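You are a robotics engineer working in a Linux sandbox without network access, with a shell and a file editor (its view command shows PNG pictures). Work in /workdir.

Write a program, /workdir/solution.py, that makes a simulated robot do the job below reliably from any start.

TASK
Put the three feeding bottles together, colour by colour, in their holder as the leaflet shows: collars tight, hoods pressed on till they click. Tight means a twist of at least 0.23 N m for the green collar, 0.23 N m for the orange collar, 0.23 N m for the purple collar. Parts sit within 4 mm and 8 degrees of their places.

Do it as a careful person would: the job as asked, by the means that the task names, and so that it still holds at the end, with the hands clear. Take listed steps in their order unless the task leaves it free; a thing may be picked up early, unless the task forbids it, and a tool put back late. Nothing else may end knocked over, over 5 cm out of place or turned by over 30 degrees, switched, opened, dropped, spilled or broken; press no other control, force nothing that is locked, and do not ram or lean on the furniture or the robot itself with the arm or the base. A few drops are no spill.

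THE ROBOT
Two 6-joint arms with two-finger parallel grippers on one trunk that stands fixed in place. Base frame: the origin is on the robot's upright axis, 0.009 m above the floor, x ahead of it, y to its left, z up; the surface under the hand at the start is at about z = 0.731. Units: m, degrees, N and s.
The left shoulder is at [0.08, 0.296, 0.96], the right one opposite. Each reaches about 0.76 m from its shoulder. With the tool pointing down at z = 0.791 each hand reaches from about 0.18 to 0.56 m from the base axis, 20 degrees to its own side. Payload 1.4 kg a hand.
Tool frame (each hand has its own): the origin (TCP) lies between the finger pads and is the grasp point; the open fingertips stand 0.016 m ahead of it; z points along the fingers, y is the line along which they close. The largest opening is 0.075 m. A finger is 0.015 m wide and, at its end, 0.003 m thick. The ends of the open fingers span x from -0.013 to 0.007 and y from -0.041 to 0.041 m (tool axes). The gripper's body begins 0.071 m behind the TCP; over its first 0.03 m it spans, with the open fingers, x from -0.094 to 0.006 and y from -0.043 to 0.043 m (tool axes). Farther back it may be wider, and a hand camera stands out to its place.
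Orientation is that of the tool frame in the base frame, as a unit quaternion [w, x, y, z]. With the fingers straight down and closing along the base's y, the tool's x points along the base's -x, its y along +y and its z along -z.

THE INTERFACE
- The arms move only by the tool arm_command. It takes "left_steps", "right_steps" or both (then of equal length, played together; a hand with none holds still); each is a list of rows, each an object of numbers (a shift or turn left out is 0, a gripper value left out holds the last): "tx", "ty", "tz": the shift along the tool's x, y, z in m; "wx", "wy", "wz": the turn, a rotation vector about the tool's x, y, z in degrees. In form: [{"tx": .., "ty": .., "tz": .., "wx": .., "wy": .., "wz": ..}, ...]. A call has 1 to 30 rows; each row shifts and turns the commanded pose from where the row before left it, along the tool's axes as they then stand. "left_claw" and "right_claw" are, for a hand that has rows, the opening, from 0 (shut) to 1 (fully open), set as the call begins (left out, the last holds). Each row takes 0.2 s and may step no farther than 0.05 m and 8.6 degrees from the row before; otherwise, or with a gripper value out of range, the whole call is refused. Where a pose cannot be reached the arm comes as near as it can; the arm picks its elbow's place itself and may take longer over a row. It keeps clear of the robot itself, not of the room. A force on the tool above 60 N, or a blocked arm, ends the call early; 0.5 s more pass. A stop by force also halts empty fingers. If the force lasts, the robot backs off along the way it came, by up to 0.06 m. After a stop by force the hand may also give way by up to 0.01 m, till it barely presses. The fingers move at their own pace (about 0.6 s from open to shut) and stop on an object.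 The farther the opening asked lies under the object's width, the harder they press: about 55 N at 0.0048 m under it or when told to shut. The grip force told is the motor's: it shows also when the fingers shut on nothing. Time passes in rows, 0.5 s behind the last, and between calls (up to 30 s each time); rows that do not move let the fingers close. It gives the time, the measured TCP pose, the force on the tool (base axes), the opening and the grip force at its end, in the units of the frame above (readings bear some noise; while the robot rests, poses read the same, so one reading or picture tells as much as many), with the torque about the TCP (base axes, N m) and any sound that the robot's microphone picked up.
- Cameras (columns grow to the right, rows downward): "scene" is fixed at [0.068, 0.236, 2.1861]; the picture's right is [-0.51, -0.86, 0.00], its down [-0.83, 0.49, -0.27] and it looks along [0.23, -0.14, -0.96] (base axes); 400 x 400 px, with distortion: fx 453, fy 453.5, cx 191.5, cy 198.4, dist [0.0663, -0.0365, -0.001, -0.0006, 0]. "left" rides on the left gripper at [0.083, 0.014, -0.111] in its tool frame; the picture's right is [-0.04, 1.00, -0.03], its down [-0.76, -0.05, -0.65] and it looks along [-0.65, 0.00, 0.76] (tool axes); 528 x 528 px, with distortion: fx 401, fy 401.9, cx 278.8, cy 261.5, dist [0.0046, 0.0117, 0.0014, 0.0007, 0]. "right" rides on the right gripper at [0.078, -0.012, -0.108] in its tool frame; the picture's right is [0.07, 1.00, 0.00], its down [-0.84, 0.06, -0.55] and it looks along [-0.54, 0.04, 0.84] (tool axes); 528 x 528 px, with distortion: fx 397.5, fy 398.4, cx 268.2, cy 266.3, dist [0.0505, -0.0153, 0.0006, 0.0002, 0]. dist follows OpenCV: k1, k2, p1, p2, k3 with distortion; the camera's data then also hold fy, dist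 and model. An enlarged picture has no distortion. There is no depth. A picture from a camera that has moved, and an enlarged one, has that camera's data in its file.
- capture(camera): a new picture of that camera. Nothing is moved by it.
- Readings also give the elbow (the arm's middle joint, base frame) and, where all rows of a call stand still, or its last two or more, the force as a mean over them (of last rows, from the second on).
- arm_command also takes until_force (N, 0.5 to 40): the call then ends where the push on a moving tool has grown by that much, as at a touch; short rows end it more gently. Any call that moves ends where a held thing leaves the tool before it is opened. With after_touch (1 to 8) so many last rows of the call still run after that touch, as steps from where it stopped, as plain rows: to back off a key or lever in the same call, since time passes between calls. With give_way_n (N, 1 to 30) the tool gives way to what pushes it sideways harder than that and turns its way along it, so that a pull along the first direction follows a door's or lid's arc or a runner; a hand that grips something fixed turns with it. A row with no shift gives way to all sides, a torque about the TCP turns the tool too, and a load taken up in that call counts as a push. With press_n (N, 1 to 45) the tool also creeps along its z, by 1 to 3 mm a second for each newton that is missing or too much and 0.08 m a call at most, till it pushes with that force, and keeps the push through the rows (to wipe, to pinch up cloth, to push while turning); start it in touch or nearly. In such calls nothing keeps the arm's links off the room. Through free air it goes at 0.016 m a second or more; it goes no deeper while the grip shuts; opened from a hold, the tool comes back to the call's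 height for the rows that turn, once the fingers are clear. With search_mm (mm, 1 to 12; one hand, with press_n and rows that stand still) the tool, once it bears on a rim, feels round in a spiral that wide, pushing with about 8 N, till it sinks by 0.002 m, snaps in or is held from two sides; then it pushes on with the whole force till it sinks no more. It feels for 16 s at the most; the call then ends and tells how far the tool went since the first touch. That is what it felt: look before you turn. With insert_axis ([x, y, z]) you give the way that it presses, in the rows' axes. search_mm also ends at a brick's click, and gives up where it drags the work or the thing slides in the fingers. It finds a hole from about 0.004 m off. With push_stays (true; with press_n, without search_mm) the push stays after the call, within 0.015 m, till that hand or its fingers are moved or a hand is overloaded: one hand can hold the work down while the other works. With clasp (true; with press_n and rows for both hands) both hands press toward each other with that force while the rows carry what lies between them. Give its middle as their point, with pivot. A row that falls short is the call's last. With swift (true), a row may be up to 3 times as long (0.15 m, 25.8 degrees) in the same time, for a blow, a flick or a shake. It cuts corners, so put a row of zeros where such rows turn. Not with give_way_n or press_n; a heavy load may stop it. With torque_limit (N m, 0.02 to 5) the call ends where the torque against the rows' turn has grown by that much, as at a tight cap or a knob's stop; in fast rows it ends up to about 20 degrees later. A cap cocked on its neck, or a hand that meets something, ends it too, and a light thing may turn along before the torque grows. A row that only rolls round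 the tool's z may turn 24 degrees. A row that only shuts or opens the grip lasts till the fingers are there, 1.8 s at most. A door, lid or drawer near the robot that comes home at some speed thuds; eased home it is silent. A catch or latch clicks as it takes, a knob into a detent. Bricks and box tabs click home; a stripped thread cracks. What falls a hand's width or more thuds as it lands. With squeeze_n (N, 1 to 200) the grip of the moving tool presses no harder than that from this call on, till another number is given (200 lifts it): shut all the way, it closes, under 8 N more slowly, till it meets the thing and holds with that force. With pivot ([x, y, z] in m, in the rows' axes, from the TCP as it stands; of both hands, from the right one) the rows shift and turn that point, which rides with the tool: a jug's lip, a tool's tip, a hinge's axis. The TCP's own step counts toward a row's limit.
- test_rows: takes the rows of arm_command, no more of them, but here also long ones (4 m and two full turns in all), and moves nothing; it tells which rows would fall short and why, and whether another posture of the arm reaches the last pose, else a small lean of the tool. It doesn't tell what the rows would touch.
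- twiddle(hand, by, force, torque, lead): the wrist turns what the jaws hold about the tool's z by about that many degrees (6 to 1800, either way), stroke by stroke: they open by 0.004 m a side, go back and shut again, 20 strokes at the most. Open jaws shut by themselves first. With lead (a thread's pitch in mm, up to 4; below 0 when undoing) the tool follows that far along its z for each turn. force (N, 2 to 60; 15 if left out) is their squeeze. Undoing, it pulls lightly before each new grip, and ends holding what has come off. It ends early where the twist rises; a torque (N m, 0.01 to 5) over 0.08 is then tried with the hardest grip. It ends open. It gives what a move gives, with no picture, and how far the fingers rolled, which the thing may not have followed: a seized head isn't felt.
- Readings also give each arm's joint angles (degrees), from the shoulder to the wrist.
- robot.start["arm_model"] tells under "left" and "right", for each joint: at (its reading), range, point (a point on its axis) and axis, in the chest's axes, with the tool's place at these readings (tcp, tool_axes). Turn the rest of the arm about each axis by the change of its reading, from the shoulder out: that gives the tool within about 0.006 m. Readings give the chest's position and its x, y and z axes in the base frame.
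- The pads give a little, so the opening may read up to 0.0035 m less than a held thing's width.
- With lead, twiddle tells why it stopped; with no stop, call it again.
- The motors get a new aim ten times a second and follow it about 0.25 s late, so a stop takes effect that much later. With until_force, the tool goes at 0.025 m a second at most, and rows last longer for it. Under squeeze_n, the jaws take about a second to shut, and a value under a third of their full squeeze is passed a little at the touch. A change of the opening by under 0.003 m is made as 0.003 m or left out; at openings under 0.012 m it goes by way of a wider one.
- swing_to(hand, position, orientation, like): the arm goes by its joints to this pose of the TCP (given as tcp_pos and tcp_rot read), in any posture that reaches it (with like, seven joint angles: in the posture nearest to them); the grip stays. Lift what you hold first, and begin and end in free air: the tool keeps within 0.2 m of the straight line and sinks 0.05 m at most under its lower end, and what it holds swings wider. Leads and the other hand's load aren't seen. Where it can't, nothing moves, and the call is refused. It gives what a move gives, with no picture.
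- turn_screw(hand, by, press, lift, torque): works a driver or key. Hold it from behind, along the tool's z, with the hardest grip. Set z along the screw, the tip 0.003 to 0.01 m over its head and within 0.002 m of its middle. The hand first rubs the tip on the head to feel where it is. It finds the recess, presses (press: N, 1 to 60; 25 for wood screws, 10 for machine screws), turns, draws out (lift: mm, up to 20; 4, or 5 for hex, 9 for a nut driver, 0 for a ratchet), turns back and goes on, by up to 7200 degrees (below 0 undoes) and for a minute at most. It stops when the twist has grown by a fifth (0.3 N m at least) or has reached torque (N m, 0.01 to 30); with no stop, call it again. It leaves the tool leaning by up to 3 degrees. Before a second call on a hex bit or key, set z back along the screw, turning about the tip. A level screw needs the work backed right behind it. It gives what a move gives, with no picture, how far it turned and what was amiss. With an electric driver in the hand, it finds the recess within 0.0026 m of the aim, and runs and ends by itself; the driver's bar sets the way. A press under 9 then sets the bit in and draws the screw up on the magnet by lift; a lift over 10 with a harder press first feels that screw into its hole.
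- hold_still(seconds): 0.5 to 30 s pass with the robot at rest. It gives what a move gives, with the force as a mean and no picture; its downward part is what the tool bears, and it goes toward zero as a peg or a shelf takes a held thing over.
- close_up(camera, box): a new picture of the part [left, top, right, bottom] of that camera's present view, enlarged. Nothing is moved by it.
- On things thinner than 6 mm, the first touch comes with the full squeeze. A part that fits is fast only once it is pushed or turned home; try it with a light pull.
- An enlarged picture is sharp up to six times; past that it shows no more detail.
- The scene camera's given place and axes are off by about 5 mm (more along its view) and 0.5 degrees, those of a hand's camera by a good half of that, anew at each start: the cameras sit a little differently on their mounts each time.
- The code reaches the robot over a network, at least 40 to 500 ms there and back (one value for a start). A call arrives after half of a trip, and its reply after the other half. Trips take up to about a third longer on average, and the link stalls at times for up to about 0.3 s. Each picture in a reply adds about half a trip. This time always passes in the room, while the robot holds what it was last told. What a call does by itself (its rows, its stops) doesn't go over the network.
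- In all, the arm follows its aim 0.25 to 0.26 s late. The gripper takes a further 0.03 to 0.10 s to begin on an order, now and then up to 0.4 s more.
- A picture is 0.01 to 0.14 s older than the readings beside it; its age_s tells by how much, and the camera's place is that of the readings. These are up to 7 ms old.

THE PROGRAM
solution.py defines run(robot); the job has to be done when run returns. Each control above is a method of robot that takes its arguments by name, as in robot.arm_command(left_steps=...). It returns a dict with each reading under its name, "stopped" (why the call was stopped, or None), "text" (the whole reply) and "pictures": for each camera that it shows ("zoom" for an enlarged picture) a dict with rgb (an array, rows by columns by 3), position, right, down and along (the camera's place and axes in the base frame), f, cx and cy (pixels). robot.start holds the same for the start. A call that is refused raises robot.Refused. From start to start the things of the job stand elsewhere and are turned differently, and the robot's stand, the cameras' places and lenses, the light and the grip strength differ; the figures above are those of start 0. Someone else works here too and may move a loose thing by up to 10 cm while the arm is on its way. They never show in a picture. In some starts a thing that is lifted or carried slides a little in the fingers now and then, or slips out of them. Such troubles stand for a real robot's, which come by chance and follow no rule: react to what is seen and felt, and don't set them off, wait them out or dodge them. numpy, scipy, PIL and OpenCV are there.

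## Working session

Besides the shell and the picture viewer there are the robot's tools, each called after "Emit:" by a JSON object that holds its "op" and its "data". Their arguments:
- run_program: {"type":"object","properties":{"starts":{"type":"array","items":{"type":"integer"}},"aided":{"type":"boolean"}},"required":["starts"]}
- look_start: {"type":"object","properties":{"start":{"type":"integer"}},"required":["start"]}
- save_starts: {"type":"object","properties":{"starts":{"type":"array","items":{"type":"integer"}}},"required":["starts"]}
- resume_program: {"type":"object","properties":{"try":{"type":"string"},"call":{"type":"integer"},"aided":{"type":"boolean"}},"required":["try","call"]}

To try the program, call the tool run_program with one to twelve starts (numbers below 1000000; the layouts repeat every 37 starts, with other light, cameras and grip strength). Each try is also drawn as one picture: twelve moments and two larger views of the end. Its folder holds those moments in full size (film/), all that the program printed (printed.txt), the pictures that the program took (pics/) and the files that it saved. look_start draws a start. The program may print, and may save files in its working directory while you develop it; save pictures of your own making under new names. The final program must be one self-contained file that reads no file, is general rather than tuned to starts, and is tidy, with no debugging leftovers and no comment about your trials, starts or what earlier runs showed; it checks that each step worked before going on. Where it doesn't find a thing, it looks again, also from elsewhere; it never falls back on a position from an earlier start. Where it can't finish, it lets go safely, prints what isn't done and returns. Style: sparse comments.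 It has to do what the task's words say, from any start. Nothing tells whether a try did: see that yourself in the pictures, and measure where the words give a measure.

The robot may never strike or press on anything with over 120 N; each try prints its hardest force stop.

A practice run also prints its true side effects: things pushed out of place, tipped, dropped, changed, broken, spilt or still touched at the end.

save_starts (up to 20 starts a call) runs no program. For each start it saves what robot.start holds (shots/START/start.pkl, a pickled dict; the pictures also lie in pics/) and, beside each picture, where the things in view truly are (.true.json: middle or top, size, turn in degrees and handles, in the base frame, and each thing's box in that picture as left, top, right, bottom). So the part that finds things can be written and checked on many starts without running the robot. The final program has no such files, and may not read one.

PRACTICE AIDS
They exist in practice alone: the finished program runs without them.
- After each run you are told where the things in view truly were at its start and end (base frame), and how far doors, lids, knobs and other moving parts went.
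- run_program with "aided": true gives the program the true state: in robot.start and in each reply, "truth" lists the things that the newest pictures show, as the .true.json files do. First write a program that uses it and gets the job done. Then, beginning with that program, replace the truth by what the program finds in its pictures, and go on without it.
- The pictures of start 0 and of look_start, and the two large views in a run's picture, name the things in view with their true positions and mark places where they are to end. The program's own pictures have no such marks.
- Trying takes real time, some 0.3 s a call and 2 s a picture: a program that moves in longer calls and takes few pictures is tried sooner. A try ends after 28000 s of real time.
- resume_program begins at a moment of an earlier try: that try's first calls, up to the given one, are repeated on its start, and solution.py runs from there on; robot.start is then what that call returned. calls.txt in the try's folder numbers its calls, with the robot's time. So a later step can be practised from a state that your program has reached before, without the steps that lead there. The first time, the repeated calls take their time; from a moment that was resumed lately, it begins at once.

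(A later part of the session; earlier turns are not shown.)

```bash
cd /workdir && cat src/f_job.py
```

```text
# ---------------------------------------------------------------- handling

# Where and how hard a part is gripped, the height of its seat, the way down to it, and how proud it may stand there.
Handling = namedtuple("Handling", "height width squeeze seat way proud")
HOW = {"bottle": Handling(0.0935, 0.0382, 22, 0.0, 0.032, 0.006),
       "nipple": Handling(0.0205, 0.0256, 8, 0.096, 0.016, 0.0022),
       "collar": Handling(0.0105, 0.0484, 200, 0.0935, 0.054, 0.004),
       "hood": Handling(0.025, 0.0481, 200, 0.1024, 0.045, 0.0023),
       CLOSED: Handling(0.0975, 0.0484, 200, 0.0, 0.032, 0.006)}
SCREWED_DOWN, PITCH = 0.088, 0.004
TIGHT = 0.23
SPINS = np.array([pose(R=rot(UP * a * DEG)) for a in range(0, 360, 6)])


def pinch(tilt, height=0.0):
    """The pose in the tool frame of something upright that is gripped at a height, the fingers leaning by tilt."""
    return inv(pose(UP * height, attitude(0, tilt * DEG)) @ pose(-PAD))


def centred(T):
    """A held thing's pose, brought into the plane midway between the fingers."""
    return pose(T[:3, 3] * [1, 0, 1], rot(swing(T[:3, 2], unit(T[:3, 2] * [1, 0, 1]))) @ T[:3, :3])


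def strain(room, gap):
    """The cost of poses by the room that the joints have and by the clearance."""
    cost = (np.maximum(14 - room, 0) / 5) ** 2 + (np.maximum(0.012 - gap, 0) / 0.003) ** 2
    return np.where((room < 0) | (gap < -0.002), np.inf, cost)


def cheapest(options):
    return min(options, key=lambda o: o[0], default=(np.inf,))


class Handler(Cell):
    """Takes parts up and puts them down."""

    def grip(self, thing, tilt):
        return pinch(tilt, HOW[thing.kind].height * self.world.scale)

    def width(self, thing):
        return HOW[thing.kind].width * self.world.scale

    def gape(self, thing):
        return min(OPEN, self.width(thing) + 0.022)

    def miss(self, thing):
        if not any(thing in stack for stack in self.stacks):
            self.world.remove(thing)
        raise Trouble(f"the {thing} isn't where it was")

    def leeway(self, arm, thing, T, p, hover=0.06):
        """The joints' room and the clearance at tool poses that hold a thing at p, and on the way down to them."""
        above = np.array([pose(UP * h) @ T for h in (0, hover / 2, hover)])
        ignore = [t for t in self.world.things if t is thing or flat(t.p, p) < 0.022]
        return slack(arm.cal.joints(above)).min(0) / DEG, self.clearance(arm, above, self.gape(thing), ignore).min(0)

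    def stances(self, arm, held, p, turns):
        """Tool poses that have a held thing upright at p."""
        bearing = np.arctan2(*(p - arm.base)[1::-1])
        lead = np.arctan2(*inv(held)[1::-1, 1]) - np.pi / 2
        return np.array([pose(p, rot(UP * (bearing + a * DEG - lead))) @ inv(held) for a in turns])

    def stance(self, arm, thing, held, p):
        turns = np.arange(-100, 101, 10)
        T = self.stances(arm, held, p, turns)
        cost = (turns / 50) ** 2 + strain(*self.leeway(arm, thing, T, p))
        best = np.argmin(cost + self.whim(len(cost)))
        return cost[best], T[best]

    def grasp(self, arm, thing, held, P):
        """The cost and tool pose of the best way to have a held thing at the pose P, however it leans."""
        T = P @ SPINS @ inv(held)
        T = T[(np.abs(T[:, 2, 1]) < 0.43) & (T[:, 2, 2] < -0.15)]
        if not len(T):
            return np.inf, None
        cost = (T[:, 2, 1] / 0.12) ** 2 + strain(*self.leeway(arm, thing, T, P[:3, 3], 0.05))
        best = np.argmin(cost + self.whim(len(cost)))
        return cost[best], T[best]

    def plan(self, thing, start, end, per_metre=0):
        """The cost, arm and grip of the easiest way to take a thing from one place to another."""
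        options = []
        for arm in self.arms:
            for tilt in range(-25, 56, 5):
                held = self.grip(thing, tilt)
                cost = (tilt / 20) ** 2 + self.stance(arm, thing, held, start)[0] + per_metre * flat(end, arm.base)
                options.append((cost + (self.stance(arm, thing, held, end)[0] if cost < np.inf else 0), arm, held))
        return min(options, key=lambda o: o[0] + self.whim())

    def approach(self, arm, thing, T, height):
        self.park(arm.partner)
        self.go(arm, pose(UP * (height + 0.02)) @ T, None if arm.load else self.gape(thing))
        arm.glide(pose(UP * height) @ T, 0.008)

    def hover(self, arm, thing, held, p, height):
        """Goes over the place p, and gives the attitude in which the held thing would stand there."""
        cost, T = self.stance(arm, thing, held, p)
        log('hover', arm.name, thing, p, cost, arm.cal.joints(T) / DEG)  #DEV
        if cost == np.inf:
            raise Trouble(f"the {arm.name} arm can't get there with the {thing}")
        self.approach(arm, thing, T, height)
        return (T @ held)[:3, :3]

    def rise(self, arm, height):
        arm.glide(pose(UP * height) @ arm.tool, 0.012)

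    def shut(self, arm, thing):
        least, most = {"nipple": (-0.012, -0.0005), "collar": (-0.004, 0.002)}.get(thing.kind, (-0.004, 0.004))
        for _ in range(2):
            arm.jaws(0, HOW[thing.kind].squeeze)
            st(arm, f'shut {self.width(thing):.4f}')  #DEV
            if least < arm.opening - self.width(thing) < most:
                return
        raise Trouble(f"the {thing} wasn't gripped right")

    def take(self, arm, thing, T):
        """Goes down to the tool pose T, follows the thing by one more look, grips it and lifts it."""
        was = thing.p
        arm.glide(pose(UP * 0.009) @ T, 0.006, opening=self.gape(thing))
        if self.look(arm).missed.get(thing, 1) < 0.3 - 0.15 * self.troubles:
            self.miss(thing)
        log('take', (thing.p - was) * 1000, (arm.tool - T)[:3, 3] * 1000)  #DEV
        if flat(thing.p, was) > 0.008:
            raise Trouble(f"the {thing} has moved")
        T = pose(thing.p - was) @ T
        if thing.kind == "collar" and thing.R[2, 2] == 1:
            # Nearly shut while still above the tray's rim, the fingers can't catch that as well.
            arm.settle(pose(UP * 0.009) @ T, 0.002, 4)
            arm.jaws(self.width(thing) + (0.003 if self.troubles else 0.007))
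        arm.settle(T)
        self.world.loosen([thing])
        self.shut(arm, thing)
        arm.load = Load(thing, centred(inv(arm.tool) @ thing.T))
        self.snap(arm); keep(self, arm, thing, arm.load.T)  #DEV
        self.world.remove(thing)
        for stack in self.stacks:
            if thing in stack:
                stack.remove(thing)
        self.rise(arm, 0.045)

    def pick(self, arm, thing, held):
        height = (thing.shape.height - HOW[thing.kind].height) * self.world.scale + 0.025
        R = self.hover(arm, thing, held, thing.p, height)
        self.look(arm)
        if not self.sight(arm, next((s for s in self.stacks if thing in s), [thing])):
            self.miss(thing)
        self.take(arm, thing, pose(thing.p, R) @ inv(held))

    def regard_load(self, arm, view):
        """Sees how the thing now lies in the fingers."""
        thing, was, mount, s = arm.load.thing, arm.load.T, arm.cal.mount, self.world.scale
        keep(self, arm, thing, was)  #DEV
        soft = thing.kind == "nipple"
        picture = view.picture.squashed(mount[1, :3], np.clip(arm.opening / self.width(thing), 0.75, 1) if soft else 1)

        def fitted(down, turn):
            T = inv(mount) @ turned(was, np.array([0, turn * DEG, 0]), PAD) @ pose(-UP * down)
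            T[:3, 3] = np.linalg.solve(picture.warp, T[:3, 3]) / s
            match = picture.fit(thing.shape, None, T, lean=0.01 if soft else 0.05)
            return match.quality, mount @ pose(picture.warp @ match.T[:3, 3] * s, match.T[:3, :3])

        quality, T = fitted(0, 0)
        log('held', thing, quality, (T[:3, 3] - was[:3, 3]) * 1000, swing(was[:3, 2], T[:3, 2]) / DEG)  #DEV
        if quality < 0.65:
            best = max((fitted(down, turn) for down in np.arange(-0.003, 0.022, 0.002)
                        for turn in ((0,) if soft else (0, -8, 8))), key=lambda f: f[0])
            quality, T = best if best[0] > quality + 0.12 else (quality, T)
            log('held search', best[0], (best[1][:3, 3] - was[:3, 3]) * 1000, swing(was[:3, 2], best[1][:3, 2]) / DEG)  #DEV
        if soft or thing.kind == "hood" and T[:3, 2] @ was[:3, 2] > np.cos(4 * DEG):
            # The size of a squashed or glossy thing tells little of its distance, so only the line of sight counts.
            middle, axis = apply(T, thing.shape.middle), was[:3, 2]
            normal = unit(np.cross([0, 1, 0], middle - mount[:3, 3]))
            off = normal @ (middle - apply(was, thing.shape.middle))
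            slid = off / (normal @ axis)
            T = pose(axis * slid if slid < -0.0022 else normal * np.clip(off, -0.001, 0.001)) @ was
            log('held soft', off * 1000, slid * 1000)  #DEV
        if quality > (0.3 if soft else 0.45):
            arm.load = Load(thing, centred(T))

    def release(self, arm, thing, gape, over=None):
        """Opens the fingers, shakes them free of the thing, which may cling to one, and lifts them off."""
        T, arm.load = arm.tool, None
        arm.jaws(gape)
        for dip in (0.004, 0.008, 0.012, 0.012) if T[2, 3] > self.world.height(TRAY) + 0.07 else ():
            arm.glide(pose(-UP * dip) @ T)
            view = self.snap(arm)
            match = view.picture.find(thing.shape, thing.colour, view.seen(thing.T), 12, view.others(thing))
            aside = apply(inv(view.tool) @ view.placed(match.T), UP * HOW[thing.kind].height)[1]
            log('release', thing, match.quality, aside * 1000)  #DEV
            if match.quality > 0.45 and abs(aside) < (gape - self.width(thing)) / 2 - 0.004:
                break
        height = thing.shape.height - HOW[thing.kind].height + (0.055 if thing.kind == "collar" else 0.025)
        arm.glide(pose(UP * height) @ (T if over is None else over), 0.012)

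    def spots(self):
        """Places on the bare table between the trays, as free as there are."""
        bench, z = self.world.bench[:3, :3], self.world.height(TABLE)
        places = [np.r_[(self.aisle + bench @ [ahead, aside, 0])[:2], z]
                  for ahead in (0, -0.025, -0.05) for aside in (0, -0.04, 0.04)]
        room = [min(flat(p, t.middle) for t in self.world.things) for p in places]
        return [p for p, r in zip(places, room) if r >= min(0.09, max(room))]

    def rests(self, thing, ways):
        """The cost, pose and level for letting go of a thing at each free place; a way is a cost, a lean and a gap."""
        shape, s, found = thing.shape, self.world.scale, []
        trays = [p for p in self.tray_places + [thing.p] * (thing.level == TRAY)
                 if all(flat(p, t.middle) > 0.04 + shape.height / 3 for t in self.world.things if t is not thing)]
        for p, level in [(p, TRAY) for p in trays] + [(p, TABLE) for p in self.spots()[:3]]:
            for cost, lean, gap in ways:
                for heading in range(0, 360, 30 if lean else 360):
                    R = rot(UP * heading * DEG) @ rot([0, lean * DEG, 0])
                    found.append((cost, pose(p + UP * gap + (UP * shape.depth(R) - R @ shape.middle) * s, R), level))
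        return found

    def footings(self, thing):
        """The rests from which a thing comes to stand."""
        most = 0.8 * np.arctan2(thing.shape.radius, thing.shape.height / 2) / DEG
        return self.rests(thing, [(0, 0, 0), (5, most / 2, 0.002), (14, most, 0.01)])

    def beds(self, thing):
        """The rests in which a thing lies; on a tray it can't roll far."""
        return [(cost + 6 * (level == TABLE), P, level)
                for cost, P, level in self.rests(thing, [(30, thing.lying, 0), (45, thing.lying, 0.018)])]

    def landing(self, arm, thing, held, rests):
        """The cost, tool pose and level of the best of the rests for a grip."""
        best = np.inf, None, None
        for extra, P, level in sorted(rests, key=lambda r: r[0]):
            if extra < best[0]:
                cost, T = self.grasp(arm, thing, held, P)
                best = cheapest([best, (cost + extra, T, level if P[2, 2] == 1 else None)])
        return best

    def set_down(self, arm, T, level):
        thing = arm.load.thing
        self.approach(arm, thing, T, 0.024)
        arm.stoop(T, arm.load.T[:3, 3], 0.018)
        arm.relax()
        self.world.put(thing, T @ arm.load.T, level)
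        try:
            self.release(arm, thing, self.gape(thing))
        finally:
            if level is None:
                self.world.remove(thing)

    def put_away(self, arm):
        """Sets the load down at a free place, upright if the wrist allows."""
        self.regard_load(arm, self.snap(arm))
        thing = arm.load.thing
        cost, T, level = self.landing(arm, thing, arm.load.T, self.footings(thing) + self.beds(thing))
        if cost == np.inf:
            raise Trouble(f"there is no place to put the {thing} down")
        self.set_down(arm, T, level)

    def stand_up(self, thing):
        """Tips up a thing that leans or lies. If no grip allows that, lays it where one does."""
        grips = [(arm, self.grip(thing, slant)) for arm in self.arms for slant in range(-180, 180, 5)]
        starts = [(*self.grasp(arm, thing, held, thing.T), arm, held) for arm, held in grips]
        starts = [start for start in starts if start[0] < np.inf]

        def move(rests):
            ends = [(self.landing(arm, thing, held, rests), cost, T, arm) for cost, T, arm, held in starts]
            return cheapest((end[0] + cost + self.whim(), arm, T, end[1]) for end, cost, T, arm in ends)

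        footings = self.footings(thing)
        way = move(footings)
        if way[0] == np.inf:
            ends = [(self.landing(arm, thing, held, footings)[0], arm, held) for arm, held in grips]
            ends = [end for end in ends if end[0] < np.inf]
            way = move([(extra + min((cost + self.grasp(arm, thing, held, P)[0] for cost, arm, held in ends),
                                     default=np.inf), P, level) for extra, P, level in self.beds(thing)])
        if way[0] == np.inf:
            self.world.remove(thing)
            raise Trouble(f"the {thing} can't be stood up")
        _, arm, start, end = way
        log('stand up', thing, thing.R[:, 2], arm.name, _, start[:3, 1:3].T.ravel(), (end @ inv(start) @ thing.T)[:3, 2:].T.ravel())  #DEV
        was = thing.p
        self.approach(arm, thing, start, 0.05)
        self.look(arm)
        try:
            self.take(arm, thing, pose(thing.p - was) @ start)
        finally:
            self.world.remove(thing)
        self.set_down(arm, end, None)
        self.hunt(thing)


# ---------------------------------------------------------------- the job

STEPS = ("its bottle isn't in the holder", "its nipple isn't on", "its collar isn't on", "its collar isn't tight",
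         "its collar isn't screwed down", "its hood isn't on", "its hood hasn't clicked")
< truncated lines 293-385 >
...           ring = [size * np.array([np.cos(a), np.sin(a), 0]) for a in np.arange(12 if size else 0) * 0.9]
            path = [arm.aim_for(pose(d) @ T, -4 * UP, p) for d in ring + [np.zeros(3)]]
            arm.follow(arm.shaken(arm.ramp(path[0], 3) + path[1:]))
            st(arm, f'push {size}', T)  #DEV
            if (arm.tool @ arm.load.T)[2, 3] < p[2] + how.proud:
                return True
        arm.relax()
        return False

    def hook_on(self, arm, T):
        """Hooks a tilted hood over the collar's edge and rights it, which centres it; tells whether it went on."""
        p, near = (T @ arm.load.T)[:3, 3], np.cross(UP, T[:3, 1])

        def at(shift, lean, up=0.0):
            return pose(near * shift + UP * up) @ turned(T, np.cross(UP, near) * lean * DEG, p)

        arm.glide(at(0, 0, 0.04))
        arm.glide(at(0.0025, 11, 0.015))
        arm.settle(at(0.0025, 11, 0.015), tries=3, point=arm.load.T[:3, 3])
        marks = [(0.0025, 11, 0.015), (0.0025, 11, 0), (-0.006, 11, 0), (-0.004, 0, 0), (0, 0, 0)]
        for start, end, force in zip(marks, marks[1:], (1, 1, 2, 4)):
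            arm.follow(arm.shaken([arm.aim_for(at(*x), -force * UP, p) for x in np.linspace(start, end, 10)]))
            st(arm, 'hook', at(*end))  #DEV
        return (arm.tool @ arm.load.T)[2, 3] < p[2] + HOW["hood"].proud

    def lower(self, arm, stack):
        """Brings the load down on a stack, and gives the tool's pose there."""
        thing = arm.load.thing
        height = HOW[thing.kind].way * self.world.scale + 0.008
        R = self.hover(arm, thing, arm.load.T, self.seat(stack, thing), height)
        side, shifts = arm.tool[:3, 1] * [1, 1, 0], [(0, 0), (-1.5, 0)]
        if thing.kind == "nipple":
            # On the rim the soft wrist lets a nipple skid outward, so a second attempt is aimed a little short.
            shifts = np.array(shifts + [(-3, 0), (2, 0), (0, 2), (0, -2)]) - [min(self.troubles, 1.5), 0]
        for out, aside in shifts:
            self.regard_load(arm, self.look(arm))
            if not self.sight(arm, stack if stack[1:] else sum(self.stacks, []) + stack):
                raise Trouble(f"the place for the {thing} isn't where it was")
            T = pose(self.seat(stack, thing) + (out * np.cross(side, UP) + aside * side) / 1000, R) @ inv(arm.load.T)
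            if {"nipple": self.lay_in, "hood": self.hook_on}.get(thing.kind, self.push_in)(arm, T):
                return T
            self.snap(arm); brief(thing.kind[-6:], stack[0].colour + ' feed')  #DEV
            arm.follow(arm.ramp(arm.aim_for(pose(UP * 0.015) @ arm.tool), 4))
            arm.glide(pose(UP * height) @ T, 0.008)
        raise Trouble(f"the {thing} doesn't go down into its place")

    def press_home(self, arm, T):
        """Presses a hood down harder and harder till it clicks; what the arm can't keep up, it gives as a shove."""
        stalls = 0
        for force, shove in [(f, 0) for f in (10, 16, 24, 32, 40, 48)] + [(48, s) for s in (0.26, 0.3, 0.34, 0.38)]:
            if arm.clicked or arm.opening < 0.04 or stalls == 2:
                break
            try:
                arm.follow(arm.ramp(arm.pressing(T, force), 5 if shove else 4))
                if shove and not arm.clicked:
                    half, full = arm.ramp(arm.pressing(T, 65, shove), 2)
                    arm.follow([half, full, full, half, arm.aim])
            except Trouble:
                stalls += 1
            st(arm, f'shove {shove}' if shove else f'press {force}', T)  #DEV
        arm.follow(arm.ramp(arm.pressing(T, 3), 5))
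        return arm.clicked

    def install(self, stack):
        arm = next((a for a in self.arms if a.load), None) or self.fetch(stack)
        thing, arm.clicked = arm.load.thing, False
        T = self.lower(arm, stack)
        if thing.kind == "hood":
            thing.fast = self.press_home(arm, T)
            T[2, 3] = min(T[2, 3], arm.tool[2, 3])
        if thing.kind != "nipple":
            arm.glide(T)
        self.add(stack, thing)
        self.release(arm, thing, max(0.06, self.gape(thing)))
        if self.sits(self.look(arm), thing) < 0:
            raise Trouble(f"the {thing} doesn't seem to sit right")
        brief(thing.kind if thing.kind == 'nipple' else str(thing), stack[0].colour + ' feed', 'holder')  #DEV

    def refit(self, stack):
        """Takes off a hood that hasn't clicked, and puts it on again with the nearer arm, which presses harder."""
        hood = stack[-1]
        _, arm, held = self.plan(hood, hood.p, hood.p, 100)
        self.pick(arm, hood, held)
        self.install(stack)
        if not hood.fast:
            raise Trouble(f"the {hood} doesn't click")

    def wrench_plan(self, collar, p):
        """The arm, grip and range of turns that suit screwing at p."""
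        options, turns = [], np.arange(-60, 61, 5)
        for arm in self.arms:
            for tilt in range(0, 51, 5):
                held = self.grip(collar, tilt)
                room, gap = self.leeway(arm, collar, self.stances(arm, held, p, turns), p, 0.01)
                entry = self.stance(arm, collar, held, p)[0] < np.inf
                ok = np.r_[False, (room > 8) & (gap > 0.002) & entry, False]
                for i, j in np.flatnonzero(np.diff(ok)).reshape(-1, 2):
                    cost = ((tilt - 10) / 15) ** 2 + 200 / (turns[j - 1] - turns[i] + 1) + 30 * flat(p, arm.base)
                    options += [(cost, arm, held, turns[j - 1], turns[i])] * int(j - i > 4)
        if not options:
            raise Trouble(f"the {collar} is out of reach")
        return min(options, key=lambda o: o[0])[1:]

    def screw_down(self, stack):
        """Runs a collar down stroke by stroke, pressing so that the bottle doesn't turn along."""
        world, (ring, bottle, nipple, collar) = self.world, stack
        rise = UP * (SCREWED_DOWN - 0.001) * world.scale
        arm, held, first, last = self.wrench_plan(collar, ring.p + rise)
        log('wrench', arm.name, first, last, flat(bottle.p, arm.base))  #DEV
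        self.hover(arm, collar, held, ring.p + rise, 0.065)
        self.look(arm)
        if not self.sight(arm, stack):
            raise Trouble(f"the {bottle} isn't where it was")
        stroke = self.stances(arm, held, ring.p + rise, np.linspace(first, last, (first - last) // 8 + 2))
        arm.glide(pose(UP * 0.03) @ stroke[0], 0.006)
        for total in range(0, round(360 * (collar.rise / world.scale - SCREWED_DOWN) / PITCH) + 75, first - last - 3):
            if total:
                arm.jaws(self.gape(collar))
                arm.follow(arm.shaken([arm.aim_for(T) for T in stroke[-2::-1]]))
            arm.settle(stroke[0], 0.002)
            if arm.tool[2, 3] > stroke[0][2, 3] + 0.005:
                # A finger has ridden up on the collar.
                log('ridden up')  #DEV
                arm.glide(pose(UP * 0.035) @ stroke[0], 0.006)
                arm.settle(stroke[0], 0.002)
            self.shut(arm, collar)
            path = [arm.pressing(T, 18 + 5 * min(self.troubles, 3)) for T in stroke]
            arm.follow(arm.ramp(path[0], 3) + path[1:] + path[-1:])
            st(arm, 'stroke', stroke[-1])  #DEV
            arm.follow(arm.ramp(arm.pressing(stroke[-1], 2), 4))
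            arm.glide(stroke[-1])
            collar.rise = max(SCREWED_DOWN, collar.rise / world.scale - PITCH * (first - last) / 360) * world.scale
        self.release(arm, collar, self.gape(collar), stroke[len(stroke) // 2])
        world.loosen([s[0] for s in self.stacks])
        sights = (self.misfit(view, collar) for view in self.glances(stack))
        proud = next((up for quality, _, up, _ in sights if quality > 0.6), 0.0055)
        brief(str(collar), collar.colour + ' feed', 'holder')  #DEV
        if proud > 0.002:
            collar.rise += proud
            raise Trouble(f"the {collar} hasn't run down")
        for part in (collar, nipple, bottle):
            world.remove(part)
            stack.remove(part)
        self.parts["collar"].remove(collar)
        self.parts["nipple"].remove(nipple)
        bottle.kind = CLOSED
        log('closed', bottle.colour)  #DEV
        self.add(stack, bottle)

    def tighten(self, stack):
        """Lifts a bottle by its collar and twists that tight, while the other hand holds the body."""
        bottle = stack[1]
        _, arm, held = self.plan(bottle, bottle.p, bottle.p)
        helper = arm.partner
        self.pick(arm, bottle, held)
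        place = [0.34 - 0.015 * (self.troubles % 3), arm.side * 0.03, self.world.height(TABLE) + 0.205]
        S = pose(place, rot([-arm.side * 38 * DEG, 0, 0]))
        hold = S @ pose(UP * 0.022, attitude(arm.side * 90 * DEG, 100 * DEG)) @ pose(-PAD)
        lead = np.arctan2(*inv(arm.load.T)[1::-1, 1]) - np.pi / 2

        def at(turn):
            return S @ pose(R=rot(UP * ((turn - arm.side * 20) * DEG - lead))) @ inv(arm.load.T)

        self.go(arm, at(25))
        self.regard_load(arm, self.snap(arm))
        arm.settle(at(25), 0.002)
        self.go(helper, hold @ pose(-UP * 0.07), OPEN)
        try:
            helper.glide(hold, 0.006)
            helper.settle(hold, 0.002)
            self.snap(helper); brief(bottle.colour)  #DEV
            self.shut(helper, bottle)
            bottle.fast = self.wring(arm, helper, at, S[:3, 2])
            self.snap(helper); brief(bottle.colour)  #DEV
        finally:
            with suppress(Trouble):
                arm.jaws(0)
            helper.jaws(OPEN)
            helper.glide(hold @ pose(-UP * 0.07), 0.012)
            self.park(helper)
        self.install(stack)
        if not bottle.fast:
            raise Trouble(f"the {bottle.colour} collar doesn't get tight")

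    def wring(self, arm, helper, at, axis):
        """Twists till both hands feel well over the tight torque, taking a new grip where the wrist runs out."""
        for _ in range(8):
            turn, twists = 25, [0]
            while turn > -24 and twists[-1] < 1.6 * TIGHT:
                turn -= 3.5 if twists[-1] < 0.1 else 1.5
                path = arm.ramp(arm.aim_for(at(turn)), 2)
                arm.follow(path + path[-1:] * 2)
                twists.append(min(arm.moment @ axis, -helper.moment @ axis))
                log('wring', turn, arm.moment @ axis, -helper.moment @ axis)  #DEV
            arm.relax()
            if twists[-1] >= 1.6 * TIGHT or min(twists[-4:]) > 1.2 * TIGHT:
                print(f"the {arm.load.thing.colour} collar is tight at {twists[-1]:.2f} N m")
                return True
            arm.jaws(self.gape(arm.load.thing))
            arm.follow(arm.shaken([arm.aim_for(at(x)) for x in np.linspace(turn, 25, 8)]))
            arm.settle(at(25), 0.002)
            self.shut(arm, arm.load.thing)
        return False

    def inspect(self, stack):
        """Looks a stack over: finds it again if it has been moved, and strikes off what doesn't sit right."""
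        world, ring, seen = self.world, stack[0], set()
        for hunted in (False, True):
            belief = 0
            for view in self.glances(stack):
                seen |= set(stack) & set(view.matches)
                belief += max(self.sits(view, stack[-1]), -0.15)
                if belief > 0.12:
                    break
            if belief > 0 or stack[-1] in seen and stack[-1].fast:
                return
            if seen or hunted:
                break
            for thing in stack:
                world.remove(thing)
            self.hunt(ring, [(t.shape, t.rise) for t in stack[1:]])
            for thing in stack[1:]:
                world.mount(thing, ring, thing.rise)
        for thing in stack[-1 if seen - {ring} else 1:]:
            world.remove(thing)
            stack.remove(thing)

    def free_hands(self):
        """Notes what has slipped out, and lifts the hands clear."""
        world = self.world
        for arm in self.arms:
            with suppress(Trouble):
                arm.relax()
            if arm.load and arm.opening < 0.004:
                st(arm, 'recover'); self.snap(arm); brief(arm.load.thing.kind[-6:])  #DEV
                world.put(arm.load.thing, arm.tool @ arm.load.T)
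                world.remove(arm.load.thing)
                arm.load = None
            if arm.tool[2, 3] < world.height(TRAY) + 0.16:
                if not arm.load:
                    arm.jaws(max(0.05, min(OPEN, arm.opening + 0.02)))
                self.rise(arm, 0.06)

    def recover(self):
        """Empties the hands, checks the stacks and finds whatever has gone astray."""
        self.free_hands()
        for stack in self.stacks:
            self.inspect(stack)
        for arm in self.arms:
            if arm.load:
                self.put_away(arm)
        for thing in self.lost([t for kind in KINDS for t in self.parts[kind]]):
            self.hunt(thing)
            for stack in self.stacks:
                off = np.linalg.norm((thing.p - self.seat(stack, thing)) * [1, 1, 1.4])
                if thing in self.wanted(stack) and thing.R[2, 2] > np.cos(6 * DEG) and off < 0.0035:
                    self.add(stack, thing)

    def assemble(self):
        """Takes the step that is most behind, till a last look shows all three bottles done."""
        unsure, best = bool(self.lost(sum(self.parts.values(), []))), 0
        while self.troubles < 7:
            try:
                if unsure:
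                    self.recover()
                stack = min(self.stacks, key=stage)
                if stage(stack) == len(STEPS):
                    return
                {3: self.tighten, 4: self.screw_down, 6: self.refit}.get(stage(stack), self.install)(stack)
                unsure = min(map(stage, self.stacks)) == len(STEPS)
                progress = sum({3: 4, 4: 3}.get(stage(s), stage(s)) for s in self.stacks)
                if progress > best:
                    self.troubles, best = 0, progress
                if len(set(map(stage, self.stacks))) == 1: checkpoint(self, f's{stage(stack)}')  #DEV
            except Trouble as trouble:
                print(f"{trouble}; looking again")
                self.troubles, unsure = self.troubles + 1, True
                log('TROUBLE', trouble); checkpoint(self, 'trouble')  #DEV

    def finish(self):
        """Lets go of everything, gets the hands clear and tells what isn't done."""
        with suppress(Trouble):
            self.free_hands()
        for arm in self.arms:
            with suppress(Trouble):
                if arm.load:
                    self.put_away(arm)
                self.park(arm)
        for stack in self.stacks:
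            state = "done" if stage(stack) == len(STEPS) else "not done, " + STEPS[stage(stack)]
            print(f"{stack[0].colour}: {state}")


def run(robot):
    job = Job(robot)
    try:
        job.survey()
        report(job); checkpoint(job, 'survey')  #DEV
        job.assemble()
    except (Trouble, robot.Refused) as trouble:
        print(trouble)
    finally:
        job.finish()
```

View /workdir/tmp/a.png

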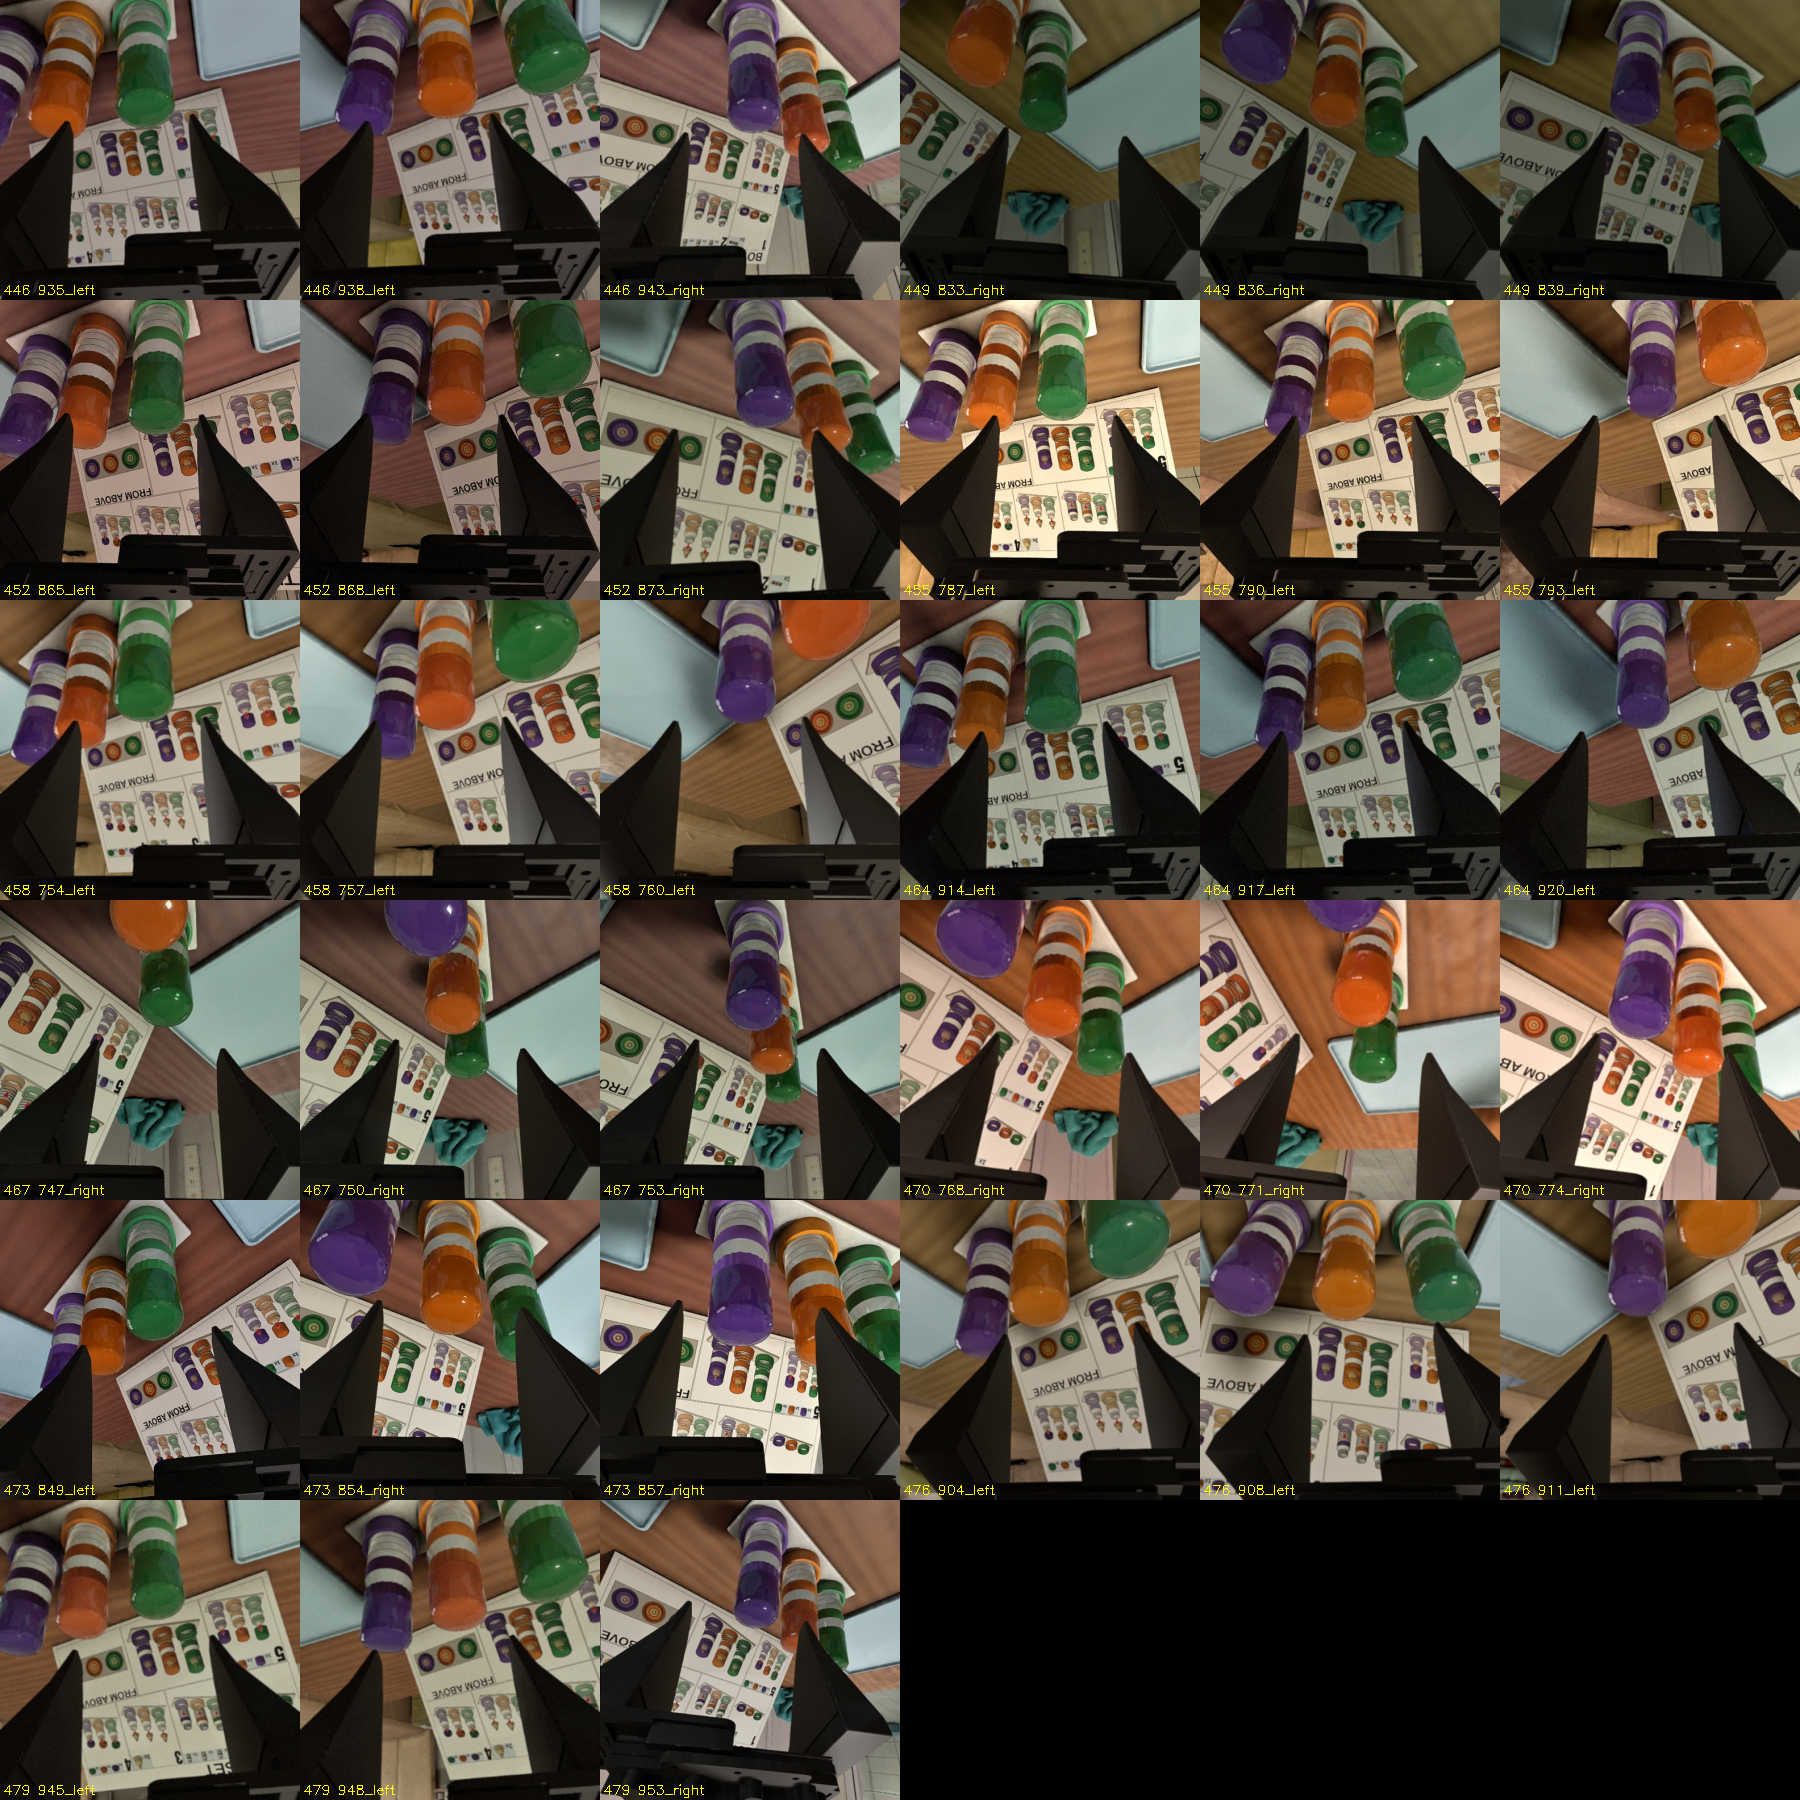

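```bash
cd /workdir && cat runs/056_start461/printed.txt; sed -n 290,388p src/f_job.py; cat src/d_arm.py
```

```text
the purple collar wasn't gripped right; looking again
the purple collar wasn't gripped right; looking again
the purple collar wasn't gripped right; looking again
the green collar is tight at 0.42 N m
the orange collar is tight at 0.44 N m
the purple collar is tight at 0.39 N m
the green hood isn't where it was; looking again
the orange hood isn't where it was; looking again
the orange hood can't be found; looking again
the orange hood can't be found; looking again
the orange hood can't be found; looking again
the orange hood can't be found; looking again
the orange hood can't be stood up; looking again
the orange hood can't be found; looking again
green: done
orange: not done, its hood isn't on
purple: not done, its hood isn't on

STEPS = ("its bottle isn't in the holder", "its nipple isn't on", "its collar isn't on", "its collar isn't tight",
         "its collar isn't screwed down", "its hood isn't on", "its hood hasn't clicked")


def stage(stack):
    top = stack[-1]
    return {"ring": 0, "bottle": 1, "nipple": 2, "collar": 4, CLOSED: 3 + 2 * top.fast, "hood": 6 + top.fast}[top.kind]


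class Job(Handler):
    """Builds a stack of parts in each ring of the holder."""

    def seat(self, stack, thing):
        return stack[0].p + UP * HOW[thing.kind].seat * self.world.scale

    def wanted(self, stack):
        """The loose parts that could go on a stack next."""
        kind = {0: "bottle", 1: "nipple", 2: "collar", 5: "hood"}.get(stage(stack))
        return [t for t in self.parts.get(kind, ()) if t.colour in ("cream", stack[0].colour)
                and not any(t in s for s in self.stacks)]

    def fetch(self, stack):
        """Takes up the next part for a stack; if one arm can't do it all, it first goes by way of the table."""
        thing = min(self.wanted(stack), key=lambda t: (flat(t.p, stack[0].p) > 0.04, flat(t.p, self.left.base)))
        for _ in range(3):
            if thing.R[2, 2] < 1:
                self.stand_up(thing)
        if thing.R[2, 2] < 1:
            raise Trouble(f"the {thing} doesn't come to stand")
        end = self.seat(stack, thing)
        cost, arm, held = self.plan(thing, thing.p, end)
        log('plan', thing, cost)  #DEV
        if cost > (7 if thing.kind == "nipple" else 9):
            ways = [(self.plan(thing, thing.p, p), self.plan(thing, p, end), p) for p in self.spots()]
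            first, second, p = min(ways, key=lambda w: w[0][0] + w[1][0])
            log('relay', first[0], second[0], p)  #DEV
            if max(first[0], second[0]) + 3 < cost:
                _, arm, held = first
                self.pick(arm, thing, held)
                cost, T = self.stance(arm, thing, arm.load.T, p)
                if cost == np.inf:
                    raise Trouble(f"the {thing} can't be handed over")
                self.set_down(arm, T, TABLE)
                self.look(arm)
                cost, arm, held = self.plan(thing, thing.p, end)
        self.pick(arm, thing, held)
        return arm

    def misfit(self, view, thing):
        """How well a part is seen on its stack, and how far it is off sideways, in height and in lean."""
        others = view.others(thing)
        match = max((view.picture.fit(thing.shape, colour, view.seen(pose(UP * up) @ thing.T), others, 0.05)
                     for colour in (None, thing.colour) for up in (0, 0.003, -0.003)), key=lambda m: m.quality)
        T, eye = view.placed(match.T), view.camera[:3, 3]
        middle = apply(T, thing.shape.middle)
        sight = unit(middle - eye)
        aside, up, _ = np.linalg.solve(np.c_[unit(np.cross(UP, sight)), UP, sight], middle - thing.middle)
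        log('misfit', thing, match.quality, match.shown, np.array([aside, up, _]) * 1000, swing(UP, T[:3, 2]) / DEG)  #DEV
        return match.quality, abs(aside), up, np.arccos(min(T[2, 2], 1))

    def sits(self, view, thing):
        """How much a view speaks for (above 0) or against a part's sitting right on its stack."""
        quality, aside, up, lean = self.misfit(view, thing)
        right = aside < 0.003 and abs(up) < (0.004 if thing.kind in ("collar", "hood") else 0.0025) and lean < 6 * DEG
        return quality - 0.58 if right else -0.15

    def glances(self, stack):
        """Views of a stack from several sides."""
        for turn, tilt in ((0, 20), (40, 10), (-40, 10), (0, 0)):
            arm = self.viewer(stack[0].p)
            if self.visit(arm, (stack[:2][-1].middle + stack[-1].middle) / 2, 0.24, turn, tilt):
                yield self.look(arm)

    def add(self, stack, thing):
        self.world.mount(thing, stack[0], HOW[thing.kind].seat * self.world.scale)
        stack.append(thing)
        self.world.loosen([s[0] for s in self.stacks])

    def lay_in(self, arm, T):
        """Lays a nipple into a bottle's mouth without pushing it; tells whether it went in without skidding."""
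        foot = arm.load.T[:3, 3]
        inside = arm.stoop(T, foot, 0.015) < HOW["nipple"].proud and flat(apply(arm.tool, foot), apply(T, foot)) < 0.002
        arm.relax()
        return inside

    def push_in(self, arm, T):
        """Works a part down into its place with a light push; tells whether it went in."""
        how, p = HOW[arm.load.thing.kind], (T @ arm.load.T)[:3, 3]
        above = pose(UP * how.way * self.world.scale) @ T
        arm.glide(above)
        arm.settle(above, 0.002, 2)
        arm.settle(pose(UP * min(0.022, how.way / 2)) @ T, tries=1)
        arm.glide(T, 0.002)
        for size in (0, 0.002, 0.004):
            ring = [size * np.array([np.cos(a), np.sin(a), 0]) for a in np.arange(12 if size else 0) * 0.9]
            path = [arm.aim_for(pose(d) @ T, -4 * UP, p) for d in ring + [np.zeros(3)]]
            arm.follow(arm.shaken(arm.ramp(path[0], 3) + path[1:]))
            st(arm, f'push {size}', T)  #DEV
# ---------------------------------------------------------------- moving an arm

OPEN = 0.075
PAD = np.array([0.0, 0.0, 0.008])
STIFFNESS = np.array([80.0, 80, 80, 10, 10, 10])
SHAKE = np.array([0.7, 0.75, -1.2, 1.1, -1.1, -1.1]) * DEG
FADE = np.linspace(2.7, 1.4, 9)
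SPARE = np.array([20, 5, 13, 1.5, 2.5, 2.5]) * DEG


class Arm:
    """Drives one arm along joint paths and keeps track of where it is aimed."""

    def __init__(self, robot, name):
        self.robot, self.name, self.side = robot, name, 1 if name == "left" else -1
        start = robot.start
        points = start["arm_model"][name]["point"]
        self.base = np.r_[points[0][:2], points[1][2]] + start["chest position"]
        self.note(start)
        self.cal = Calibration(self.base, inv(self.tcp(self.read)) @ camera_pose(start["pictures"][name]))
        self.aim, self.sent = self.read, self.tcp(self.read)
        self.droop, self.play = np.array([0, 0.1, 0.1, 0.1, 0, 0]) * DEG, np.zeros(6)
        self.partner, self.load, self.clicked = None, None, False

    def tcp(self, q):
        return chain(self.base, q)[0]

    def note(self, reply):
        w, x, y, z = reply[self.name + "_tcp_rot"]
        R = Rotation.from_quat([x, y, z, w]).as_matrix()
        self.read = inverse(self.base, pose(reply[self.name + "_tcp_pos"], R))
        self.opening, self.moment = reply[self.name + "_gripper_width"], np.array(reply[self.name + "_moment"])
        self.force, self.reply = np.array(reply[self.name + "_force"]), reply  #DEV
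        return reply

    @property
    def tool(self):
        return self.cal.tool(self.read + self.play)

    def aim_for(self, T, force=np.zeros(3), at=np.zeros(3)):
        """The joint aim at which the soft arm truly has the pose T while it exerts a force at a point."""
        q = self.cal.joints(T) - self.play
        wrench = np.r_[force, np.cross(at - T[:3, 3], force)]
        return q - self.droop + jacobian(self.base, q + self.cal.offsets(q)).T @ wrench / STIFFNESS

    def pressing(self, T, force, most=0.21):
        """The aim for pressing down with the pads at T: as hard as asked, or as the soft joints allow."""
        at = T[:3, 3]
        lever = (at - chain(self.base, self.cal.joints(T))[1][3]) * [1, 1, 0]
        way = unit(lever) * np.clip(3 * (np.linalg.norm(lever) - 0.04), 0, 0.14) - UP
        give = np.linalg.norm((self.tcp(self.aim_for(T, force * way, at)) - self.tcp(self.aim_for(T)))[:3, 3])
        return self.aim_for(T, force * way * min(1, most / give), apply(T, PAD))

    def ramp(self, q, rows):
        return [self.aim + (q - self.aim) * (i + 1) / rows for i in range(rows)]

    def rows(self, path):
        """Rows for a path, rounded as the robot takes them, and the pose that they end in."""
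        T, steps = self.sent, []
        for q in path:
            D = inv(T) @ self.tcp(q)
            steps.append(np.r_[D[:3, 3].round(4), (rotvec(D[:3, :3]) / DEG).round(2)])
            T = T @ pose(steps[-1][:3], rot(steps[-1][3:] * DEG))
        long = (np.linalg.norm(np.reshape(steps, (-1, 2, 3)), axis=2) > [0.049, 8.5]).any()
        rows = [dict(zip(("tx", "ty", "tz", "wx", "wy", "wz"), map(float, s))) for s in steps]
        return {self.name + "_steps": rows}, {"swift": True} if long else {}, T

    def allowed(self, path):
        picks = np.unique(np.linspace(0, len(path) - 1, 30).round().astype(int))
        return "fall short" not in self.robot.test_rows(**self.rows([path[i] for i in picks])[0])["text"]

    def follow(self, path, opening=None, **options):
        if opening is not None:
            options[self.name + "_claw"] = float(np.clip(opening / OPEN, 0, 1))
        path = np.clip(path, LOW - SPARE, HIGH + SPARE)
        for i in range(0, len(path), 30):
            rows, pace, end = self.rows(path[i:i + 30])
            try:
                reply = self.partner.note(self.note(self.robot.arm_command(**rows, **pace, **options)))
            except self.robot.Refused as refusal:
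                raise Trouble(f"a move was refused ({refusal})") from None
            self.aim, self.sent = path[i:i + 30][-1], end
            sounds = " ".join(line for line in reply["text"].split("\n") if line.startswith("heard"))
            self.clicked |= "snap" in sounds or "click" in sounds
            if reply["stopped"] or "out of reach" in reply["text"]:
                self.anchor()
                self.partner.anchor()
                if self.load and "left the tool" in reply["text"]:
                    raise Trouble(f"the {self.load.thing} slipped out of the {self.name} hand")
                raise Trouble(f"the {self.name} arm was stopped ({reply['stopped'] or 'out of reach'})")
        return reply

    def anchor(self):
        """Makes the aim known again by setting it to where the arm is."""
        self.aim, self.sent = self.read, self.tcp(self.read)
        x, y, z, w = Rotation.from_matrix(self.sent[:3, :3]).as_quat()
        with suppress(self.robot.Refused):
            self.note(self.robot.swing_to(hand=self.name, position=self.sent[:3, 3].tolist(), orientation=[w, x, y, z]))

    def eased(self, a, b):
        """A joint path from a to b that starts and ends gently."""
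        shift, turn = np.linalg.norm(np.split(jacobian(self.base, (a + b) / 2) @ (b - a), 2), axis=1)
        n = int(max(shift / 0.03, turn / (5.3 * DEG), np.abs(b - a).max() / (8 * DEG))) + 2
        return [a + (b - a) * (1 - np.cos(np.pi * i / n)) / 2 for i in range(1, n + 1)]

    def travel(self, path, **options):
        self.play = self.play * np.exp(-(np.linalg.norm(path[-1] - self.aim) / (60 * DEG)) ** 2)
        self.follow(path, **options)

    def friction(self, q):
        """About how far each joint's aim must lead before the joint follows."""
        return SHAKE + np.eye(6)[1] * abs(gravity_torque(self.base, q)[1]) * 0.09 * DEG

    def shaken(self, path):
        """Wiggles each joint along the path and fades out at its end, so that friction doesn't hold it aside."""
        size, sizes = self.friction(path[-1]), np.r_[[2.5] * len(path), FADE, 0]
        return [q + size * k * (-1) ** i for i, (q, k) in enumerate(zip(path + path[-1:] * 10, sizes))]

    def glide(self, T, step=0.004, **options):
        """Goes straight and exactly to the true pose T."""
        A = self.cal.tool(self.aim + self.droop + self.play)
        way, w = T[:3, 3] - A[:3, 3], rotvec(T[:3, :3] @ A[:3, :3].T)
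        n = min(int(max(np.linalg.norm(way) / step, np.linalg.norm(w) / (2 * DEG))) + 1, 20)
        self.follow(self.shaken([self.aim_for(pose(A[:3, 3] + way * i / n, rot(w * i / n) @ A[:3, :3]))
                                 for i in range(1, n + 1)]), **options)

    def settle(self, T, tolerance=0.0012, tries=14, point=PAD, weights=np.diag([1, 1, 0.6])):
        """Comes to rest at T, unless the hand lands on something, and learns how far the joints droop."""
        droop, heights = self.droop, []
        for i in range(tries):
            error = apply(self.tool, point) - apply(T, point)
            heights.append(error[2])
            if np.linalg.norm(weights @ error) < tolerance * (0.85 + 0.15 * i):
                break
            if i > 2 and min(heights[-4:]) > 0.002 and np.ptp(heights[-4:]) < 0.0008:
                self.droop = droop
                return self.relax()
            self.glide(T)
            self.droop = np.clip(0.7 * self.droop + 0.3 * (self.read - self.aim), -0.4 * DEG, 0.5 * DEG)
            log('settle', weights @ (apply(self.tool, point) - apply(T, point)) * 1000, (self.read - self.aim) / DEG)  #DEV

    def stoop(self, T, point, height):
        """Comes lightly down on T by the shoulder alone, while friction holds the other joints where they settled.

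        Gives how far a point in the tool frame stays above its goal."""
        q, shoulder, goal = self.cal.joints(T), np.eye(6)[1] * DEG, apply(T, point)
        way = apply(self.cal.tool(q - shoulder), point) - apply(self.cal.tool(q), point)
        above = self.cal.tool(q - shoulder * height / way[2])
        self.glide(above)
        self.settle(above, 0.001, 10, point, np.eye(3) - np.outer(way / way[2] - 0.15 * UP, UP))
        was = apply(self.tool, point)
        for i, beyond in enumerate((-0.002, 0.0005, 0.001) + (0.0015,) * 5):
            now = apply(self.tool, point)
            left, skids, was = now[2] - goal[2], flat(now, was) > 0.0008 + was[2] - now[2], now
            spare = (1.65 * self.friction(q) - self.aim + self.read)[1] / DEG
            if left < (0.001 if i < 3 else 0.002) or spare < 0.1 or skids and i > 2:
                break
            path = self.ramp(self.aim + shoulder * min((left + beyond) / way[2], spare + 0.2), int(left / 0.003) + 2)
            self.follow(path + path[-1:])
            log('stoop', (apply(self.tool, point) - goal) * 1000, (self.aim - self.read) / DEG, self.force)  #DEV
        return apply(self.tool, point)[2] - goal[2]

    def relax(self):
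        self.follow(self.ramp(self.read - self.droop, 3))

    def jaws(self, opening, squeeze=200):
        self.follow([self.aim] * 2, opening, squeeze_n=squeeze)


# ---------------------------------------------------------------- keeping clear

FINGER_BALLS = np.array([(4, 13, 3), (-4, 13, 3), (4, 0, 6), (-15, 0, 6), (2, -18, 11), (-15, -18, 11),
                         (-33, -18, 11), (0, -36, 17), (-25, -36, 17), (-50, -36, 15), (-3, -55, 23),
                         (-30, -55, 23), (-58, -55, 23), (-85, -58, 22)]) / 1000
BODY_BALLS = np.array([(x, y, -85, 21) for x in (-10, -44, -78) for y in (-32, 0, 32)]
                      + [(-44, 0, -120, 36), (-44, 0, -166, 45), (15, 0, -118, 12), (38, 0, -118, 14),
                         (60, 0, -118, 16), (88, 0, -115, 25)]) / 1000


def hand_balls(opening):
    x, z, thick = FINGER_BALLS.T
    return np.vstack([np.c_[x, side * (opening + thick) / 2, z, thick / 2] for side in (1, -1)] + [BODY_BALLS])


def arm_balls(base, q):
    """Balls round the forearm and wrist for one or many postures."""
    yaw, (upper, fore, wrist) = q[..., 0], np.moveaxis(np.cumsum((q - ZERO)[..., 1:4], -1), -1, 0)

    def link(x, z, pitch):
        r = x * np.cos(pitch) + z * np.sin(pitch)
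        return np.stack([r * np.cos(yaw), r * np.sin(yaw), z * np.cos(pitch) - x * np.sin(pitch), 0 * r], -1)

    elbow = np.r_[base, 0.045] + link(LINKS[1, 0], 0, 0 * yaw) + link(0, LINKS[2, 2], upper)
    reach = link(LINKS[3, 0], LINKS[3, 2], fore)
    return np.stack([elbow + reach * k / 4 for k in range(5)] + [elbow + reach + link(0.06, -0.074, wrist)], -2)


def leaflet_gap(world, X):
    """How far points are from the space behind the holder in which the leaflet stands."""
    if world.bench is None:
        return 1.0
    ahead, aside, up = np.moveaxis(apply(inv(world.bench), X), -1, 0)
    return np.max([(0.13 + 0.5 * up - ahead) * 0.9, np.abs(aside) - 0.25, up - 0.28], 0)


def gaps(world, balls, ignore=()):
    """How far each ball (x, y, z, radius) is from the trays, the things and the leaflet."""
    X, s = balls[..., :3], world.scale
    gap = X[..., 2] - world.height(TRAY) - np.where(balls[..., 3] > 0.006, 0.012, -0.008)
    for t in world.things:
        if t not in ignore:
            x = apply(inv(t.T), X)
            rz = np.stack([np.hypot(x[..., 0], x[..., 1]), x[..., 2]], -1)
            gap = np.minimum(gap, box_gap(rz, [-1, 0], [t.shape.radius * s, t.shape.height * s]))
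    return np.minimum(gap, leaflet_gap(world, X)) - balls[..., 3]
```

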